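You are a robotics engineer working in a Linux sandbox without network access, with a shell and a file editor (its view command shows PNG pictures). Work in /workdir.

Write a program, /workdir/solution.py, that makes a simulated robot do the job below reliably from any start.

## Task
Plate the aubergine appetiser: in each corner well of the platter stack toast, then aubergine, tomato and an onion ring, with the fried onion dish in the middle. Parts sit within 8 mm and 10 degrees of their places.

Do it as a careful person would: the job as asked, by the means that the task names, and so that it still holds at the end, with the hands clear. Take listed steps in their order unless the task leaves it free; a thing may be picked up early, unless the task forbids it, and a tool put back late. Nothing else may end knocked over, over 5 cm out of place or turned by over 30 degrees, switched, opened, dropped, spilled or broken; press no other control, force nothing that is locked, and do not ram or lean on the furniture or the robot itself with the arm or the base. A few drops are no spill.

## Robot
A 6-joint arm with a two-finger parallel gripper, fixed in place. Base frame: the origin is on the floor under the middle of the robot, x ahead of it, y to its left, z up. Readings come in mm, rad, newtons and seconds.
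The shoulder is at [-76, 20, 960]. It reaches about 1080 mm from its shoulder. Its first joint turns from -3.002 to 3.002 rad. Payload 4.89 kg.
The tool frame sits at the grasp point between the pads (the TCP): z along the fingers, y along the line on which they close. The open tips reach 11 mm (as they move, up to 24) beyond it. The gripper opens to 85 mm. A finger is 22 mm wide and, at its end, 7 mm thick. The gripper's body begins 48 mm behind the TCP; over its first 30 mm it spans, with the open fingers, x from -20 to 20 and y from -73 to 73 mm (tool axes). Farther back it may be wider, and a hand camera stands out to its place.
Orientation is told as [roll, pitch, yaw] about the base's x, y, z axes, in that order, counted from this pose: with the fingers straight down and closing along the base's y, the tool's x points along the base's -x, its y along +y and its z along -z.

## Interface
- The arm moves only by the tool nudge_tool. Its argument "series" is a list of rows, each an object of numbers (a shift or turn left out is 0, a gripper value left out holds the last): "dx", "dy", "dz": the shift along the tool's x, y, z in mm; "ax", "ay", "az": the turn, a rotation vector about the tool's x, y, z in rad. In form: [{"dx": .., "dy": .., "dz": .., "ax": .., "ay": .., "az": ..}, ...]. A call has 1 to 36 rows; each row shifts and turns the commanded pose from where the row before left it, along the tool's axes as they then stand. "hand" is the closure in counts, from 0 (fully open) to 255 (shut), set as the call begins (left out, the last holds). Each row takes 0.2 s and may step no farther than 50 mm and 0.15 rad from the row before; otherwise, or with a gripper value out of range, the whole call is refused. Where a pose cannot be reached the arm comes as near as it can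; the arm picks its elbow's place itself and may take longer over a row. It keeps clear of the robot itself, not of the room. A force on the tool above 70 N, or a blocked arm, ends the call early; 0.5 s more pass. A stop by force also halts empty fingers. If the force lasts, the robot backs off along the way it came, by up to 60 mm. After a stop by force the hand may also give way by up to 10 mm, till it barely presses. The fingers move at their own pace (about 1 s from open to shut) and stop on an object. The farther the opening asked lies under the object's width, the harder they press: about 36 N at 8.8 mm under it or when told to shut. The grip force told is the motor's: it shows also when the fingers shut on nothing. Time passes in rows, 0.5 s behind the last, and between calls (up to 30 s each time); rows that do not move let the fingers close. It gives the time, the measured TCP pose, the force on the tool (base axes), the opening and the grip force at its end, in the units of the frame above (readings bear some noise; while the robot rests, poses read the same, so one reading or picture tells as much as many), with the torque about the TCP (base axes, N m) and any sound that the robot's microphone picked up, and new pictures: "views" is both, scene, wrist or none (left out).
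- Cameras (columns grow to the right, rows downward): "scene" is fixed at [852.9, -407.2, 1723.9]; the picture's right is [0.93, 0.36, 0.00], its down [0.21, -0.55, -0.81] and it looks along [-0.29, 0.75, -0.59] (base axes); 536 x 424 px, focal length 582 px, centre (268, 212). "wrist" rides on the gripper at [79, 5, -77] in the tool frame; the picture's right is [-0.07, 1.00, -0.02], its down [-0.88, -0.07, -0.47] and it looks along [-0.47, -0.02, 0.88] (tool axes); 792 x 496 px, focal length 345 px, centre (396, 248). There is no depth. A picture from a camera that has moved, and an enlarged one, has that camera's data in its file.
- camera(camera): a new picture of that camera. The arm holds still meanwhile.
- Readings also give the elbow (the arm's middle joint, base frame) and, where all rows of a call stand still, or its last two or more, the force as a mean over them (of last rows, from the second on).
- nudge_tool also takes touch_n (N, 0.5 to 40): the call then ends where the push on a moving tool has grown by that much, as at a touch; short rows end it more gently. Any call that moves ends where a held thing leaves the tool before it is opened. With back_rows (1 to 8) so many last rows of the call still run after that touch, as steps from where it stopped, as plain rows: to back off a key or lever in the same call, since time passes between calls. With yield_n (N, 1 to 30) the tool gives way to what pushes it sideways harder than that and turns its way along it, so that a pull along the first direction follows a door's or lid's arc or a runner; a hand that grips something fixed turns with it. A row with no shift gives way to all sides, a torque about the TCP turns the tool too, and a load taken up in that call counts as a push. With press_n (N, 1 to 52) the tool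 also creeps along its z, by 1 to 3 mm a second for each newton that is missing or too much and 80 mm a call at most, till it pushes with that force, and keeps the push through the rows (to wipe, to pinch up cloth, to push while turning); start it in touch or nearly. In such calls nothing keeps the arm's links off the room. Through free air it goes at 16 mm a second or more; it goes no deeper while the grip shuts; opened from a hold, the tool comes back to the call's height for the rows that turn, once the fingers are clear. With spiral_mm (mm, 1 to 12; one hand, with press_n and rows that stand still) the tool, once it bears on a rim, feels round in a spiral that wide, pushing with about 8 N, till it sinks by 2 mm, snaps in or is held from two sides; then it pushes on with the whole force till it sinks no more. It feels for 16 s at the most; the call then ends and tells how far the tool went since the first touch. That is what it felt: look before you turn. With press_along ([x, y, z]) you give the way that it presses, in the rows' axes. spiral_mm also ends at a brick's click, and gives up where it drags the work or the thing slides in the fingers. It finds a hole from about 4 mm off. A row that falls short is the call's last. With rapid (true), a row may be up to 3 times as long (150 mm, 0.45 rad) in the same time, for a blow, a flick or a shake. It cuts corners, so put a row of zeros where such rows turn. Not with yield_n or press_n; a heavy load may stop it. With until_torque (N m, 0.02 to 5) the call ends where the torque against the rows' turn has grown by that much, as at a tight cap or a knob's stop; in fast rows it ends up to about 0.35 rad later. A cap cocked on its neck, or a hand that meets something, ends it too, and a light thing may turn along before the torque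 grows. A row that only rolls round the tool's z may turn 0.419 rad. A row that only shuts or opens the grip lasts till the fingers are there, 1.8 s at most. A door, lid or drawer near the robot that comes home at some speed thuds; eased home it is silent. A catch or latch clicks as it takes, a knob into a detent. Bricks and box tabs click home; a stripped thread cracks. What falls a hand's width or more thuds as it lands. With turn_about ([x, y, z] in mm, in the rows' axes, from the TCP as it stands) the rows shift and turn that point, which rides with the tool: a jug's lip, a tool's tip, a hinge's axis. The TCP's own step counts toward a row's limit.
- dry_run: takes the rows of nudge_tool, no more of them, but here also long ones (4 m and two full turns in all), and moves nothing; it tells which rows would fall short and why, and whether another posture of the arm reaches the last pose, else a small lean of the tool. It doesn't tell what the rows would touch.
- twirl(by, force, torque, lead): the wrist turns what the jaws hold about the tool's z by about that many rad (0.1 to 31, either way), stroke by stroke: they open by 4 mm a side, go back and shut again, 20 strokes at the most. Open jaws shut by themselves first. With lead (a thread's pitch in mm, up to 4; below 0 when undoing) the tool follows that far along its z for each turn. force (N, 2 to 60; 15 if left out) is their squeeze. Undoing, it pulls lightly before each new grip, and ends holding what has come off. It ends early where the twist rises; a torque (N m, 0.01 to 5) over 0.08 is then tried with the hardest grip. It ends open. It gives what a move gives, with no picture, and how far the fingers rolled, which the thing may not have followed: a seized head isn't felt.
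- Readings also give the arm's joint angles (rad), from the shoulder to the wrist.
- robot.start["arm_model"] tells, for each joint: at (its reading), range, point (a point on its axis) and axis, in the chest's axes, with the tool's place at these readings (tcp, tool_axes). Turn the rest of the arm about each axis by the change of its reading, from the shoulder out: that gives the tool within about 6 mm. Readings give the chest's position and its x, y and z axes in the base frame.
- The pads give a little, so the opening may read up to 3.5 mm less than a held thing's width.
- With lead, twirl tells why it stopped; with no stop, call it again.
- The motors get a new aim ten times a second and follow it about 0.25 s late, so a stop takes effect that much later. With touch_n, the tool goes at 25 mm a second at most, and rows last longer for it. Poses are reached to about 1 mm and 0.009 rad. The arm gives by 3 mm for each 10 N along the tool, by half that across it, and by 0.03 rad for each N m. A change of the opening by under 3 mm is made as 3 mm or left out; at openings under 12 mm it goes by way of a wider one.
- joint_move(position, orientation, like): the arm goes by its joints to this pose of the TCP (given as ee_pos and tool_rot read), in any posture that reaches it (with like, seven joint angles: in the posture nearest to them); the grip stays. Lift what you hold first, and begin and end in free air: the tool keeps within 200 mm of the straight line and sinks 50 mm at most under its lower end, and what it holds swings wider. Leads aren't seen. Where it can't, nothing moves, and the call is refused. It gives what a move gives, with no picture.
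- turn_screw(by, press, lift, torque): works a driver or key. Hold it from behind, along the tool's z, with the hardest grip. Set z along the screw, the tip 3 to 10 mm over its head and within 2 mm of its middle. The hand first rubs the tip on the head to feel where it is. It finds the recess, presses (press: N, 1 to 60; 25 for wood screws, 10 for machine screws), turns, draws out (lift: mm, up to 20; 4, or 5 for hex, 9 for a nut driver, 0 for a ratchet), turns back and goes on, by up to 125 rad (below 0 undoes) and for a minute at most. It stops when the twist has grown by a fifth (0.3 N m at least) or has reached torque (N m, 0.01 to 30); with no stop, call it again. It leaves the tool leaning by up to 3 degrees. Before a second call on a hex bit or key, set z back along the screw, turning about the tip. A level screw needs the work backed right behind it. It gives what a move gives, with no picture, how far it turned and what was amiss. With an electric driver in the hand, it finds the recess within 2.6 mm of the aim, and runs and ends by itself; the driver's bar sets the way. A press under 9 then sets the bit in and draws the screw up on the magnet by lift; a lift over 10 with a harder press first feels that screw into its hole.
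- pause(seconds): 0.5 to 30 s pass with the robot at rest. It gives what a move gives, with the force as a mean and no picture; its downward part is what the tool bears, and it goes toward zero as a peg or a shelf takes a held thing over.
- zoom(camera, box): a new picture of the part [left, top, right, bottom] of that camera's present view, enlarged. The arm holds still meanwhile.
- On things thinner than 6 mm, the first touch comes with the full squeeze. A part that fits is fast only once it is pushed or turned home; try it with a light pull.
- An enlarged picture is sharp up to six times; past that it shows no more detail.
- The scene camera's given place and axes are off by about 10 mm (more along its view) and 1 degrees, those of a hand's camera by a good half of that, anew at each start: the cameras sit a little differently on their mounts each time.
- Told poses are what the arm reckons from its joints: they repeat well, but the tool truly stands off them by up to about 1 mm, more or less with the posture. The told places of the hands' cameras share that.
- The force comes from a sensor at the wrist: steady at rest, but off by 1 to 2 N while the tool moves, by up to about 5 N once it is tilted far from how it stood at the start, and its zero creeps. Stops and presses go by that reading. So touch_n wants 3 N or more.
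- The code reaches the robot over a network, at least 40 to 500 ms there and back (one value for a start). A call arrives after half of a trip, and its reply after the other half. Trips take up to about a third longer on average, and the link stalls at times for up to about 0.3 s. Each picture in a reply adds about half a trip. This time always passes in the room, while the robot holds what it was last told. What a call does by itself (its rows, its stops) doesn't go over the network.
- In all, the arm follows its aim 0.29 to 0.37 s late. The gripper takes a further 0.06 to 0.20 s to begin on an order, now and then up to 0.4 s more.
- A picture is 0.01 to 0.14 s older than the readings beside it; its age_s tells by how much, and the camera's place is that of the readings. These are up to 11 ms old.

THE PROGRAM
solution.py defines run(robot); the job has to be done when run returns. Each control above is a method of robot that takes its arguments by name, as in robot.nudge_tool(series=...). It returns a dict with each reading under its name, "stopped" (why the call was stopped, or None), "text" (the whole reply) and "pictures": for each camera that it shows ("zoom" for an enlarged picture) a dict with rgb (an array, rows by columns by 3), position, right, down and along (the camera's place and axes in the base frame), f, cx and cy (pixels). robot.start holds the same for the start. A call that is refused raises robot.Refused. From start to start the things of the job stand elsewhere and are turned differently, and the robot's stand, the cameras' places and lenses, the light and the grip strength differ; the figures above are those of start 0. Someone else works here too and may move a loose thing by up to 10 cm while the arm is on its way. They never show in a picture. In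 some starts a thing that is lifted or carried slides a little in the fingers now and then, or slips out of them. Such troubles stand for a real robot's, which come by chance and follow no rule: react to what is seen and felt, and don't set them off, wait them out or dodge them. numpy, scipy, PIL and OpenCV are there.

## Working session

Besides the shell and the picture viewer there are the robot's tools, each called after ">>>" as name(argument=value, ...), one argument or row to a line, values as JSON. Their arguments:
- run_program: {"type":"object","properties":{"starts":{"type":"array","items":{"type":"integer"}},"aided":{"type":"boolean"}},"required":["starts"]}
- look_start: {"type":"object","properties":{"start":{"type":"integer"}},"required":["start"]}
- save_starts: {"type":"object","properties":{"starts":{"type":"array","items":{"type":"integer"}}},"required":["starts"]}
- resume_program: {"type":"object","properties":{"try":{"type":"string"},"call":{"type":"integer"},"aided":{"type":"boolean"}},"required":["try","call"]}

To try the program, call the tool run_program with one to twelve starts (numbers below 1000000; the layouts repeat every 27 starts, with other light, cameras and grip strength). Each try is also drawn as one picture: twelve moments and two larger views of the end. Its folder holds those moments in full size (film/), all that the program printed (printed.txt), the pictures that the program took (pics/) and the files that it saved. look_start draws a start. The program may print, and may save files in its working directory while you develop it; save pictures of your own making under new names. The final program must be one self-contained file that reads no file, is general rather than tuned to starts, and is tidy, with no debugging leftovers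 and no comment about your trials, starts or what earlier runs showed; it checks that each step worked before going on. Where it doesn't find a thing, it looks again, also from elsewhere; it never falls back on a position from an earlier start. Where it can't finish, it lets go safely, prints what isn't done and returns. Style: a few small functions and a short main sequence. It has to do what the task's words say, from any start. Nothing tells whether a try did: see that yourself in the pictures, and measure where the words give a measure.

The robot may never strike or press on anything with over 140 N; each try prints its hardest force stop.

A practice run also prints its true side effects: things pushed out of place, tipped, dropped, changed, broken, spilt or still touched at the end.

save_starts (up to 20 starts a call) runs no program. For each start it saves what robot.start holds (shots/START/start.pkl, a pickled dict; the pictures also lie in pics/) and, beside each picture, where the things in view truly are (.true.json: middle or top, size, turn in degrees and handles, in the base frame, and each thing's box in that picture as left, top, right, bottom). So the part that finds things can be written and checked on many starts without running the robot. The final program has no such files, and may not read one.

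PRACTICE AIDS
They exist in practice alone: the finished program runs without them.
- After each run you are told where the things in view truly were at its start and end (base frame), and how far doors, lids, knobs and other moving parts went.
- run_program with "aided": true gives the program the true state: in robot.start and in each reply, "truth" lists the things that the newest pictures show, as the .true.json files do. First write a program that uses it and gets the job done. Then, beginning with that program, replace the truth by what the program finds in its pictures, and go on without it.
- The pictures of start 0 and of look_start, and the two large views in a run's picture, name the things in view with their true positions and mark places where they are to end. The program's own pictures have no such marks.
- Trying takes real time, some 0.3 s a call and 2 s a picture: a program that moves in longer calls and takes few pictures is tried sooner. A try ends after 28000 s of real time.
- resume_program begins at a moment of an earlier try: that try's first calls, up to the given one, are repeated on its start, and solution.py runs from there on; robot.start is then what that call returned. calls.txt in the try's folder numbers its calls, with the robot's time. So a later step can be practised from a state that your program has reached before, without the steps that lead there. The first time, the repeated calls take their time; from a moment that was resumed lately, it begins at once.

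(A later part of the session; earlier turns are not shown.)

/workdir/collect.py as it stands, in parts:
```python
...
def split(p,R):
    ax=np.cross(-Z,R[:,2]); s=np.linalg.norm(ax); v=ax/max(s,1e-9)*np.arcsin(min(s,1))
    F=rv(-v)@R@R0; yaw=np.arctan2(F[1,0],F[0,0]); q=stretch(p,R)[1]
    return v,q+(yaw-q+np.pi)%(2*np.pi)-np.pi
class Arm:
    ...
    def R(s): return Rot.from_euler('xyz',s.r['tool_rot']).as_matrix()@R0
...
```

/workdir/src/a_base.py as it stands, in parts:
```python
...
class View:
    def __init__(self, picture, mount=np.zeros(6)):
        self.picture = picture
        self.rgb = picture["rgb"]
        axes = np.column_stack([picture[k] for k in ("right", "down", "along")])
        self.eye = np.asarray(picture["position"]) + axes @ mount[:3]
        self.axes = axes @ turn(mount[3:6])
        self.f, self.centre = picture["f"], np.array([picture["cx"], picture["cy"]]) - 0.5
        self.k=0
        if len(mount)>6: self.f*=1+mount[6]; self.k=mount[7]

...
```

View /workdir/pics/m.png

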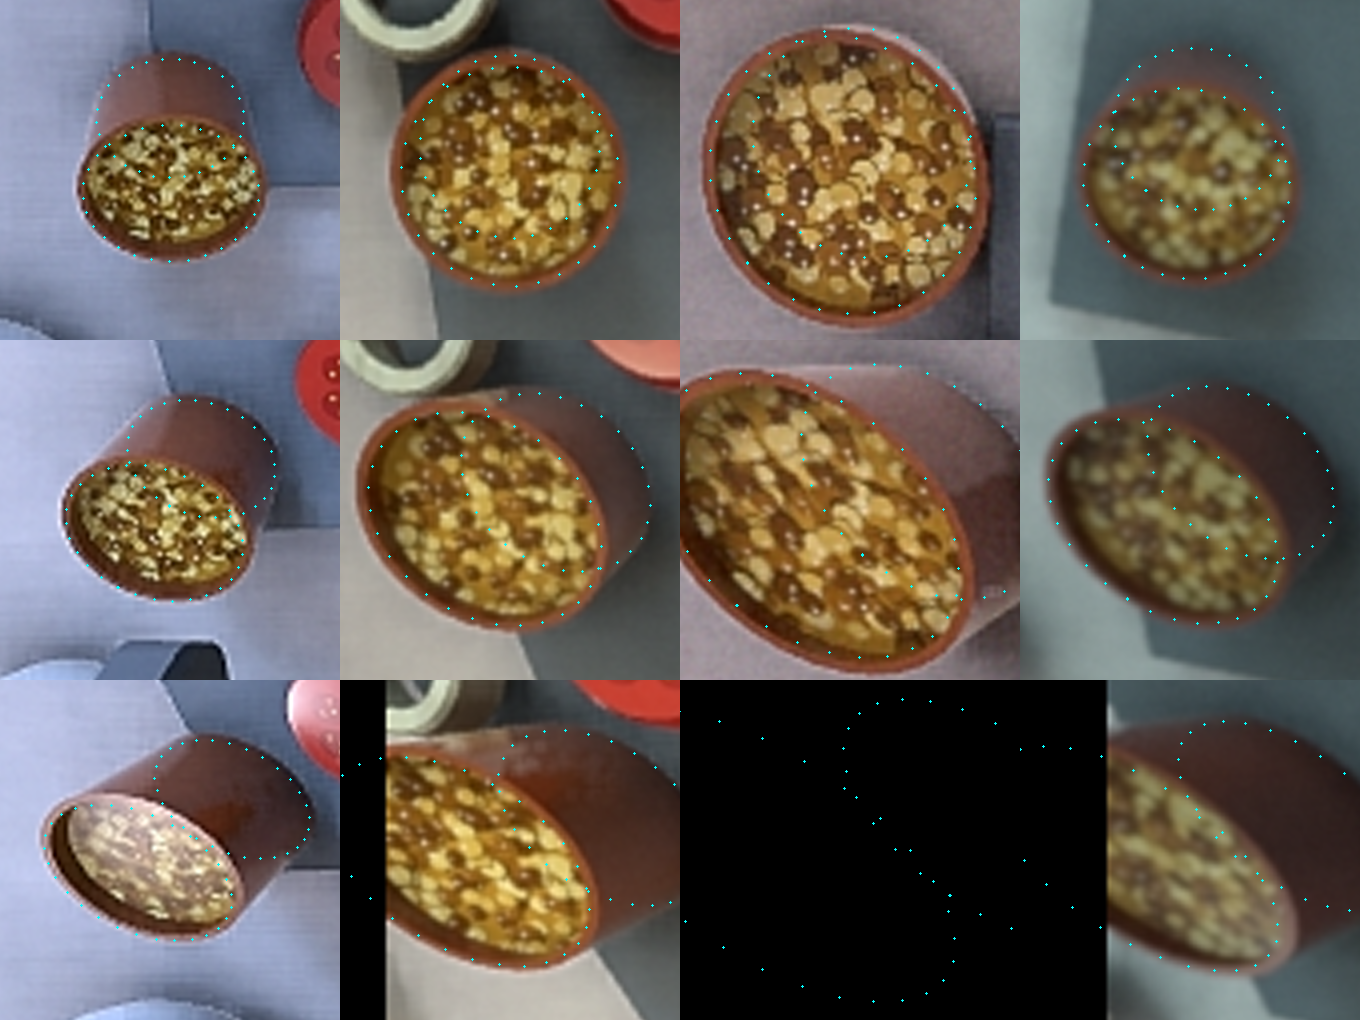

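```bash
cd /workdir; cat > src/a_head.py <<'E'
"""Plate the aubergine appetiser.

The platter's white line calibrates the hand camera and gives the wells and the scale of the food.
Each part is measured from three sides, taken by its edge and set down level, layer by layer.
Lengths are in mm and angles in rad, in the base frame unless said otherwise.
"""
from dataclasses import dataclass, replace

import cv2
import numpy as np
from scipy import ndimage
from scipy.optimize import least_squares
from scipy.spatial.transform import Rotation

X, Y, Z = np.eye(3)
FINGERS_DOWN = np.diag([-1.0, 1.0, -1.0])
CAMERA = np.array([79.0, 5.0, -77.0])   # in the tool frame
OPEN = 85.0
WORKTOP = 870.0                         # usual kitchen height; it only aims the first look

# The platter at scale 1: half its side, half its white line, corner well offset, well depth, height.
EDGE, LINE, WELL, WELL_DEPTH, PLATTER_HEIGHT = 98.0, 94.0, 60.0, 6.0, 14.0


@dataclass(frozen=True)
class Kind:
    """A sort of part at scale 1, with the outline that it shows in one mix of the colour channels."""
    name: str
    radius: float
    height: float
    mix: tuple
    far: tuple    # outline away from the camera: radius, depth under the top, +1 outer or -1 inner edge
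    near: tuple   # outline toward the camera


TOAST = Kind("toast", 27.0, 14.0, (1, 0, -1), (26.5, 0, 1), (26.5, 14, 1))
AUBERGINE = Kind("aubergine", 25.0, 12.0, (1, 0, -1), (24.0, 0, 1), (24.0, 0, 1))
TOMATO = Kind("tomato", 22.5, 10.0, (1, -1, 0), (22.0, 0, 1), (22.0, 10, 1))
RING = Kind("onion ring", 18.0, 9.0, (0.3, 0.7, 0), (17.7, 0.5, 1), (12.7, 0.5, -1))
DISH = Kind("fried onion dish", 23.5, 32.0, (1, -1, 0), (23.7, 0, 1), (21.7, 0, -1))
KINDS = (TOAST, AUBERGINE, TOMATO, RING, DISH)


@dataclass(eq=False)
class Part:
    """A round part, told by the middle of its top face and that face's normal."""
    kind: Kind
    scale: float
    top: np.ndarray
    normal: np.ndarray
    support: float = 0.0   # share of its outline that the pictures confirm

    @property
    def radius(self):
        return self.kind.radius * self.scale

    @property
    def height(self):
        return self.kind.height * self.scale


class Unfinished(Exception):
    """The job cannot go on."""


# ---------------------------------------------------------------- geometry

def turn(vector):
    return Rotation.from_rotvec(vector).as_matrix()


def length(v):
    return np.linalg.norm(v, axis=-1)


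def apart(a, b):
    """Distance seen from above."""
    return length((a - b)[..., :2])


def tilt_to(normal):
    """The rotation vector that takes the vertical to this direction."""
    axis = np.cross(Z, normal)
    return axis * np.arctan2(length(axis), normal[2]) / max(length(axis), 1e-9)


def circle(count):
    angles = np.arange(count) * 2 * np.pi / count
    return np.outer(np.cos(angles), X) + np.outer(np.sin(angles), Y)


def grid(centre, span, step):
    ticks = np.arange(-span, span + step / 2, step)
    return centre + ticks[None, :, None] * X + ticks[:, None, None] * Y


def tip_reach(opening):
    """How far the fingertips stand beyond the TCP; they swing forward as they close."""
    return 0.945 * np.sqrt(57.15 ** 2 - (opening / 2 - 4.9) ** 2) - 29.7


E
cat > src/b_vision.py <<'E'
# ---------------------------------------------------------------- pictures

class View:
    """A picture with its corrected camera. Colours are relative to white; what is hidden is NaN."""

    def __init__(self, picture, mount=np.zeros(6), white=180.0):
        axes = np.column_stack([picture[key] for key in ("right", "down", "along")])
        self.eye = picture["position"] + axes @ mount[:3]
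        self.axes = axes @ turn(mount[3:])
        self.f = picture["f"]
        self.centre = np.array([picture["cx"], picture["cy"]]) - 0.5
        self.picture, self.white, self.hidden = picture, white, []

    @cached_property
    def colour(self):
        colour = (self.picture["rgb"] / self.white).astype(np.float32)
        for points in self.hidden:
            cv2.fillConvexPoly(colour, cv2.convexHull(self.pixels(points).astype(np.int32)), (np.nan,) * 3)
        return colour

    def pixels(self, points):
        local = (points - self.eye) @ self.axes
        return self.centre + self.f * local[..., :2] / np.maximum(local[..., 2:], 10.0)

    def on_plane(self, pixels, z):
        rays = np.column_stack([(pixels - self.centre) / self.f, np.ones(len(pixels))]) @ self.axes.T
        return self.eye + rays * (z - self.eye[2]) / rays[:, 2:]

    def sample(self, points):
        """The colours at a 2-D array of points."""
        return cv2.remap(self.colour, self.pixels(points).astype(np.float32), None, cv2.INTER_LINEAR,
                         borderValue=(np.nan,) * 3)


def peaks(score, least, spacing):
    """Indices of the local maxima of a score map, best first."""
    found = np.argwhere((score == ndimage.maximum_filter(score, spacing)) & (score > least))
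    return sorted(map(tuple, found), key=lambda at: -score[at])


def contrast(image, inner, outer):
    """Mean under one mask minus mean under another, everywhere in the image."""
    kernel = inner / inner.sum() - outer / outer.sum()
    return cv2.filter2D(np.nan_to_num(image), -1, kernel, borderType=cv2.BORDER_CONSTANT)


# ---------------------------------------------------------------- finding the platter
# A platter pose is the array [x, y, z of its top, yaw, scale].

def blue_squares(view, around, span, scales):
    """Rough poses of what looks like the platter, best first."""
    points = grid(around, span, 3.0)
    red, green, blue = np.moveaxis(cv2.GaussianBlur(view.sample(points), (3, 3), 0), -1, 0)
    blueness = np.clip(((blue - red) / (blue + red + 0.1) - 0.1) / 0.15, 0, 1)
    shapes = [(yaw, scale) for yaw in np.radians(np.arange(0, 90, 3)) for scale in scales]
    scores = []
    for yaw, scale in shapes:
        out = np.abs(grid(np.zeros(3), 180, 3.0) @ turn(Z * yaw)).max(-1) - EDGE * scale
        scores.append(contrast(blueness, (out > -45) & (out < -3), (out > 0) & (out < 18)))
    best = np.argmax(scores, 0)
    return [np.r_[points[at], shapes[best[at]]] for at in peaks(np.max(scores, 0), 0.25, 41)]


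def line_pixels(view, platter, window):
    """Pixels on the middle of the white line, looked for within a window of where it should be."""
    half = LINE * platter[4]
    across = half + np.arange(-window - 3, window + 3.1, 0.25)
    strip = across[None, :, None] * X + np.linspace(-0.92, 0.92, 30)[:, None, None] * half * Y
    points = np.vstack([platter[:3] + strip @ turn(Z * (platter[3] + k * np.pi / 2)).T for k in range(4)])
    light = ndimage.gaussian_filter1d(np.log(view.sample(points) @ [1, 1, 0] + 0.1), 2, axis=1)
    seen = np.isfinite(light).all(1)
    points, light = points[seen, 11:-11], light[seen]
    middle = light[:, 11:-11]
    ridge = middle - np.maximum(light[:, :-22], light[:, 22:])
    peak = ridge.argmax(1)[:, None]
    weight = np.maximum(middle - np.take_along_axis(middle - 0.6 * ridge, peak, 1), 0)
    weight = weight * (np.abs(np.arange(middle.shape[1]) - peak) <= 10) + 1e-9
    found = (points * weight[..., None]).sum(1) / weight.sum(1)[:, None]
    return view.pixels(found[ridge.max(1) > 0.12])


def line_misfit(view, pixels, platter):
    local = (view.on_plane(pixels, platter[2]) - platter[:3]) @ turn(Z * platter[3])
    return np.abs(local).max(1) - LINE * platter[4]


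def fit_platter(view, platter, free=(0, 1, 3)):
    """Refine the free entries of a platter pose on its white line; also give the pixels that agree."""
    change = np.diag([1, 1, 1, 0.01, 0.01])[list(free)]
    for window in (12, 5, 2):
        pixels = line_pixels(view, platter, window)
        if len(pixels) < 20:
            return platter, pixels[:0]
        fit = least_squares(lambda step: line_misfit(view, pixels, platter + step @ change),
                            np.zeros(len(free)), loss="cauchy", f_scale=window / 5)
        platter = platter + fit.x @ change
    return platter, pixels[np.abs(fit.fun) < 1.0]


def fit_mount(sightings, platter):
    """The platter pose and the camera's shift and turn on its bracket that explain all sightings of the line."""
    spread = np.array([12, 12, 20, 0.025, 0.025, 0.025])

    def misfit(x):
        lines = [line_misfit(View(view.picture, x[5:]), pixels, x[:5]) for view, pixels in sightings]
        return np.concatenate(lines + [x[5:] / spread])

    fit = least_squares(misfit, np.r_[platter, np.zeros(6)], loss="soft_l1", f_scale=0.4, x_scale="jac")
    return fit.x[:5], fit.x[5:], np.median(np.abs(fit.fun))


# ---------------------------------------------------------------- finding the parts

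def outline_offsets(view, part, window):
    """How far the edges in a view lie off the part's outline, how sharp they are, and how they go with its pose."""
    outward = circle(48) @ turn(tilt_to(part.normal)).T
    near = outward @ (view.eye - part.top) > part.radius
    radius, depth, sign = np.where(near[:, None], part.kind.near, part.kind.far).T[..., None]
    rim = part.scale * (radius * outward - depth * part.normal)
    steps = np.arange(-window - 1, window + 1.1, 0.2)
    shade = view.sample(part.top + rim[:, None] + steps[:, None] * outward[:, None]) @ part.kind.mix
    fall = (-5 * sign * ndimage.gaussian_filter1d(shade, 2.5, axis=1, order=1, mode="nearest"))[:, 5:-5]
    seen = np.isfinite(fall).all(1)
    best = np.nan_to_num(fall * (1 - 0.5 * (steps[5:-5] / window) ** 2)).argmax(1)
    rays = part.top + rim - view.eye
    shift = outward - np.outer((outward * rays).sum(1) / (rays @ part.normal), part.normal)
    return np.column_stack([steps[5 + best], fall[np.arange(48), best], shift, np.cross(rim, shift)])[seen]


def fit_part(views, part, stiffness=0.02):
    """Shift and tilt a part until its outline lies on the edges in all views."""
    spring = stiffness * np.diag([1, 1, 1, 400, 400, 400])
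    moved = np.zeros(6)
    for window in (9, 7, 5, 3, 2, 2):
        rows = np.vstack([outline_offsets(view, part, window) for view in views])
        offset, trust, slope = rows[:, 0], np.clip(rows[:, 1] / 0.04, 0, 1) ** 2, rows[:, 2:]
        step = np.zeros(6)
        for slack in window * np.array([1, 0.5, 0.25, 0.2]):
            weighted = slope.T * trust / (1 + ((offset - slope @ step) / slack) ** 2)
            step = np.linalg.solve(weighted @ slope + window * spring, weighted @ offset - window * spring @ moved)
        moved += step
        part = replace(part, top=part.top + step[:3], normal=turn(step[3:]) @ part.normal)
    rows = [outline_offsets(view, part, 3) for view in views]
    shares = sorted(((np.abs(r[:, 0]) < 0.7) & (r[:, 1] > 0.015)).sum() / max(len(r), 32) for r in rows)
    return replace(part, support=np.mean(shares[-2:]))


def tint(views, part, share):
    """Redness and yellowness of the top face at this share of its radius, in the view with the least glare."""
    points = part.top + share * part.radius * circle(48) @ turn(tilt_to(part.normal)).T
    colours = [view.sample(points[None])[0] for view in views]
    tints = [-np.diff(np.log(np.nanmedian(c, 0) + 0.02)) for c in colours if np.isfinite(c).mean() > 0.5]
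    return max(tints, key=sum, default=(np.nan, np.nan))


def colours_match(views, part):
    """Whether the top face has the colours of its kind."""
    red, yellow = tint(views, part, 0.85 if part.kind is RING else 0.7)
    if part.kind is RING:
        return abs(red) < 0.12 and 0 < yellow < 0.25
    if part.kind is TOMATO:
        return red > 0.4 and red > yellow + 0.2
    rim_red, rim_yellow = tint(views, part, 0.96 if part.kind is DISH else 0.92)
    return 0.04 < red < yellow and yellow > 0.2 and (rim_red > rim_yellow) == (part.kind is DISH)


def round_spots(view, around, span):
    """Points of a level plane where a view shows a warm disc or a pale ring, with the kinds they may be."""
    points = grid(around, span, 1.5)
    red, green, blue = np.moveaxis(np.log(cv2.GaussianBlur(view.sample(points), (3, 3), 0) + 0.05), -1, 0)
    radius = length(grid(np.zeros(3), 42, 1.5))
    warm = np.clip((red - green + 0.35 * (green - blue) - 0.07) / 0.12, 0, 1)
    discs = cv2.GaussianBlur(contrast(warm, radius < 23, (radius > 29) & (radius < 40)), (0, 0), 2)

    def shifted(offset):
        return np.roll(green, np.round(offset[:2] / 1.5).astype(int), (0, 1))

    walls = [shifted(15 * way) - np.maximum(shifted(8 * way), shifted(22 * way)) for way in circle(16)]
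    rings = cv2.GaussianBlur(np.clip(np.nan_to_num(walls) / 0.15, -1, 1).mean(0), (0, 0), 1)
    return ([(points[at], (TOAST, AUBERGINE, TOMATO, DISH)) for at in peaks(discs, 0.35, 15)]
            + [(points[at], (RING,)) for at in peaks(rings, 0.35, 15)])


def find_parts(views, platter, around, span, levels=(-3, 6, 22)):
    """The parts near a point, best first. Fits begin at these levels over the platter's top."""
    plane = np.r_[around[:2], platter[2] + np.mean(levels)]
    fits = []
    for view in views:
        for spot, kinds in round_spots(view, plane, span + 40):
            pixel = view.pixels(spot[None])
            if any(p.support > 0.85 and apart(view.on_plane(pixel, p.top[2])[0], p.top) < 8 for p in fits):
                continue
            seeing = [other for other in views if np.isfinite(other.sample(spot[None, None])).all()]
            for kind, level in product(kinds, levels if len(seeing) > 1 else ()):
                part = fit_part(seeing, Part(kind, platter[4], view.on_plane(pixel, platter[2] + level)[0], Z))
                foot = part.top[2] - part.height - platter[2]
                if part.support > 0.55 and part.normal[2] > 0.6 and -20 < foot < 60 and colours_match(seeing, part):
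                    fits.append(part)
    parts = []
    for part in sorted(fits, key=lambda p: -p.support):
        if not any(overlap(part, other) for other in parts):
            parts.append(part)
    return parts


def overlap(a, b):
    """Whether two parts would have to share the same space."""
    gap = a.top - a.normal * a.height / 2 - (b.top - b.normal * b.height / 2)
    return length(gap[:2]) < 0.6 * (a.radius + b.radius) and abs(gap[2]) < 0.35 * (a.height + b.height)


E
sed -i 's/^from dataclasses import dataclass, replace/from dataclasses import dataclass, replace\nfrom functools import cached_property\nfrom itertools import product/' src/a_head.py
cat > tpart.py <<'E'
import sys,pickle,glob,json,time
exec(open('src/a_head.py').read()+open('src/b_vision.py').read())
np.set_printoptions(precision=1,suppress=True,linewidth=170)
def hand_hulls(r):
    w=r['grip_width']; R=Rotation.from_euler('xyz',r['tool_rot']).as_matrix()@FINGERS_DOWN; t=tip_reach(w)
    F=np.array([(x*a,y,z) for x in(-1,1) for a,y,z in((13,w/2-2,t+2),(13,w/2+10,t+2),(22,w/2-10,t-55),(22,w/2+38,t-55))])
    B=np.array([(x,y,z) for x in(-22,22) for y in(-75,75) for z in(t-38,-75)])
    return [P@R.T+r['ee_pos'] for P in (F,F*[1,-1,1],B)]
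def load(f):
    L=pickle.load(open(f,'rb')); T=L[0]['truth']; t=T[0]; c=np.array(t['centre']); c[2]=870
    S=[]
    for r in L:
        if r['tag']=='cal':
            v=View(r['pictures']['wrist']); q,px=fit_platter(v,blue_squares(v,c,200,[.94,1,1.06])[0],(0,1,3,4)); S.append((v,px))
    pl,m,e=fit_mount(S,q)
    white=np.median(np.vstack([v.picture['rgb'][tuple(px.round().astype(int).T[::-1])] for v,px in S]),0)
    V=[]
    for r in L:
        if r['tag']=='survey': v=View(r['pictures']['wrist'],m,white); v.hidden=hand_hulls(r); V.append(v)
    return T,pl,V
if __name__=='__main__':
  for f in sorted(glob.glob('runs/006*/log.pkl')):
    T,pl,V=load(f); t0=time.time()
    P=find_parts(V,pl,pl[:3],560); print(f,pl[4],len(P),time.time()-t0)
    for p in sorted(P,key=lambda p:p.kind.name):
        c=p.top-p.normal*p.height/2; t=min(T,key=lambda t:length(c-t['centre']))
        ok=length(c-t['centre'])<15
        print('  ',p.kind.name[:6],round(p.support,2),(c-t['centre']) if ok else c,int(np.degrees(np.arccos(p.normal[2]))),(t['tilt'] if t['name'][:5]==p.kind.name[:5] else t['name']) if ok else '??',end=';')
    print()
  cv2.imwrite('pics/m.png',np.nan_to_num(V[1].colour[...,::-1]*180,nan=255)*.5+V[1].picture['rgb'][...,::-1]*.5)
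E
python3 tpart.py
```

```text
runs/006_start2/log.pkl 0.9943920373379285 18 6.328828573226929
   auberg 1.0 [-0.5 -0.  -1.2] 1 0;   auberg 1.0 [ 0.4  0.  -1.6] 0 0;   auberg 1.0 [-0.5 -0.5 -1.8] 1 0;   auberg 1.0 [-0.  -0.4 -2.2] 2 0;   auberg 0.55 [818.6 263.9 874.6] 15 ??;   fried  0.75 [815.2 264.  891.1] 2 ??;   onion  1.0 [-0.3 -0.9 -0.7] 0 0;   onion  1.0 [654.6 231.5 878.3] 0 ??;   onion  1.0 [ 0.2 -0.2 -0.9] 0 0;   onion  1.0 [-0.1 -0.7 -0.8] 0 0;   toast 0.92 [ 0.4  0.4 -1.9] 5 0;   toast 0.92 [ 0.6  0.1 -1.7] 4 0;   toast 0.88 [-0.2  0.5 -1.6] 6 0;   toast 0.76 [ 0.5 -0.6 -1.4] 19 19;   tomato 1.0 [-0.1 -0.8 -1.2] 3 0;   tomato 1.0 [ 0.3  0.  -0.9] 3 0;   tomato 1.0 [-0.1 -0.6 -0.9] 3 0;   tomato 0.98 [ 0.5 -0.  -1.7] 2 0;
runs/006_start21/log.pkl 0.9831238531267988 18 5.846389532089233
   auberg 1.0 [ 0.  -0.6 -1. ] 0 0;   auberg 1.0 [-0.3 -0.5  0.1] 16 15;   auberg 1.0 [ 0.1  0.1 -0.5] 0 0;   auberg 1.0 [ 0.1 -0.8 -0.3] 19 19;   auberg 0.79 [731.1 256.3 895. ] 3 ??;   onion  1.0 [-0.1 -0.6 -0.1] 0 0;   onion  1.0 [633.3 337.  873.8] 0 ??;   onion  1.0 [-0.3 -0.6  0. ] 0 0;   onion  1.0 [ 0.3 -0.6 -0.6] 22 22;   onion  0.58 [-1.7 -3.2  8.2] 25 22;   toast 1.0 [-0.3  0.2 -0.4] 3 0;   toast 1.0 [-0.  -0.2 -0.1] 3 0;   toast 0.98 [ 0.2 -0.3 -0.1] 3 0;   toast 0.97 [ 0.   0.3 -0.4] 2 0;   tomato 1.0 [ 0.1 -0.1 -0.7] 4 0;   tomato 0.99 [-0.2 -0.2 -1.3] 26 25;   tomato 0.98 [ 0.2 -0.3 -0.5] 5 0;   tomato 0.97 [ 0.3 -0.  -0.6] 6 0;
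runs/006_start23/log.pkl 0.9674147619370882 16 4.921243190765381
   auberg 1.0 [-0.5  0.1 -0. ] 0 0;   auberg 1.0 [-0.5  0.1  0. ] 1 0;   auberg 1.0 [0.2 0.6 0.1] 1 0;   fried  0.72 [588.9 381.6 876.1] 3 ??;   onion  0.99 [ 0.2 -0.2 -0.4] 0 0;   onion  0.97 [525.5 518.2 871.2] 0 ??;   onion  0.95 [-0.4  0.3 -0. ] 1 0;   onion  0.95 [0.2 0.2 0.7] 27 27;   toast 0.98 [-0.8  0.3  0.4] 3 0;   toast 0.98 [-1.1  1.2 -0.6] 3 0;   toast 0.97 [-0.6  1.2 -0. ] 2 0;   toast 0.97 [-0.5  0.8  0.1] 4 0;   tomato 1.0 [0.2 1.  0.7] 5 0;   tomato 0.97 [0.2 0.6 0.7] 3 0;   tomato 0.94 [-0.4  0.8  1. ] 4 0;   tomato 0.88 [0.5 0.2 0.3] 11 13;
runs/006_start6/log.pkl 1.023664819035889 17 7.041366100311279
   auberg 1.0 [-0.8  0.5 -1.2] 0 0;   auberg 1.0 [-0.3  0.1 -0.7] 0 0;   auberg 1.0 [-0.4  0.3 -2. ] 19 19;   auberg 1.0 [-0.4  0.8 -1.7] 15 15;   fried  0.67 [818.4  69.2 889.2] 4 ??;   onion  1.0 [ 0.1  0.2 -1. ] 1 0;   onion  0.99 [-0.6  0.1 -0.1] 2 0;   onion  0.97 [ 0.3  0.6 -1. ] 19 19;   onion  0.96 [720.8 124.8 879.1] 0 ??;   toast 0.99 [-0.4  0.1 -0.6] 1 0;   toast 0.97 [-0.   0.4 -0.1] 3 0;   toast 0.92 [ 0.  -0.1 -0.4] 4 0;   toast 0.84 [ 0.4  0.2 -0.8] 4 0;   tomato 1.0 [-0.3  0.4 -0.8] 3 0;   tomato 0.95 [ 0.4 -0.1 -0.3] 4 0;   tomato 0.93 [-0.1 -0.1 -0.9] 5 0;   tomato 0.92 [ 0.6  0.6 -0.8] 4 0;[ WARN:0@29.620] global loadsave.cpp:1063 imwrite_ Unsupported depth image for selected encoder is fallbacked to CV_8U.
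```

View /workdir/pics/m.png

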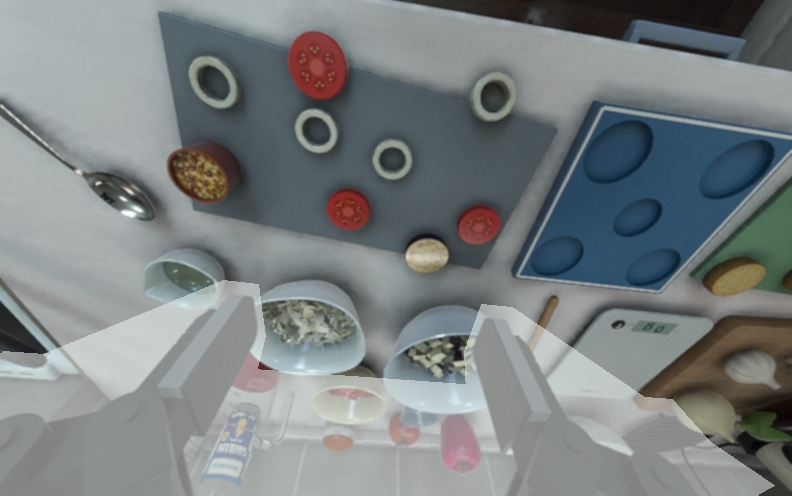

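```bash
cd /workdir; cat > tprof.py <<'E'
from tpart import *
D={21:(731,256.6,869.6),23:(589,380.3,858.2),6:(816,69,875.2),2:(816,263.8,874.6)}
acc={}
for f in sorted(glob.glob('runs/006*/log.pkl')):
    T,pl,V=load(f); s=pl[4]; d=np.array(D[int(f.split('start')[1].split('/')[0])])
    items=[(k,np.array(t['centre'])+Z*k.height*s/2) for t in T for k in KINDS if t['name'][:5]==k.name[:5] and t['tilt']==0]+[(DISH,d+Z*32*s)]
    for k,top in items:
        p=Part(k,s,top,Z); VV=[v for v in V if np.isfinite(v.sample(top[None,None])).all() and apart(v.eye,top)<290]
        if len(VV)<2: continue
        A=[];b=[]
        for v in VV:
            r=outline_offsets(v,p,2.4)
            if len(r)<48: continue
            e=circle(48); near=e@(v.eye-p.top)>p.radius; g=r[:,1]>.015
            A.append(np.c_[r[:,2:5],~near,near,-r[:,4]*near][g]); b.append(r[g,0])
        if len(A)>1: acc.setdefault(k,[]).append((np.vstack(A),np.concatenate(b)))
for k,L in acc.items():
    n=len(L); M=[]
    for i,(A,b) in enumerate(L):
        m=np.zeros((len(b),3*n+3)); m[:,3*i:3*i+3]=A[:,:3]; m[:,-3:]=A[:,3:]; M.append(m)
    M=np.vstack(M); b=np.concatenate([b for A,b in L])
    fit=least_squares(lambda x:M@x-b,np.zeros(3*n+3),lambda x:M.copy(),loss='cauchy',f_scale=.3); x=fit.x
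    print(k.name,n,'far r %.2f near r %.2f depth %.2f'%(k.far[0]+x[-3],k.near[0]+x[-2],k.near[1]+x[-1]),'dz',np.median(x[2:-3:3]).round(2),'res',np.percentile(np.abs(fit.fun),[50,90])*10)
rows=[]
for f in sorted(glob.glob('runs/006*/log.pkl')):
    T,pl,V=load(f); s=pl[4]; d=np.array(D[int(f.split('start')[1].split('/')[0])])+Z*32*s
    for v in V[:2]:
        c=v.sample(d+circle(200)[None]*np.arange(14,30,.1)[:,None,None]*s); c=np.nan_to_num(c)
        g=lambda a:np.repeat(a[...,None],3,-1)
        rows.append(np.hstack([c*220,g(c@[1,-1,0]*500),g(c@[1,-2,1]*500+100)]))
cv2.imwrite('pics/m.png',np.hstack([np.vstack(rows[0::2]),np.vstack(rows[1::2])])[...,::-1].clip(0,255).astype(np.uint8))
E
python3 tprof.py
```

```text
toast 15 far r 26.26 near r 26.40 depth 12.77 dz -0.48 res [1.5 4.1]
aubergine 11 far r 23.72 near r 23.76 depth 0.35 dz -0.35 res [1.4 3.9]
tomato 14 far r 21.89 near r 21.79 depth 8.94 dz -0.64 res [1.3 3.7]
onion ring 9 far r 17.82 near r 12.43 depth 0.56 dz -0.75 res [1.4 4.4]
fried onion dish 3 far r 24.76 near r 22.42 depth -0.39 dz -0.12 res [1.3 3.5]
```

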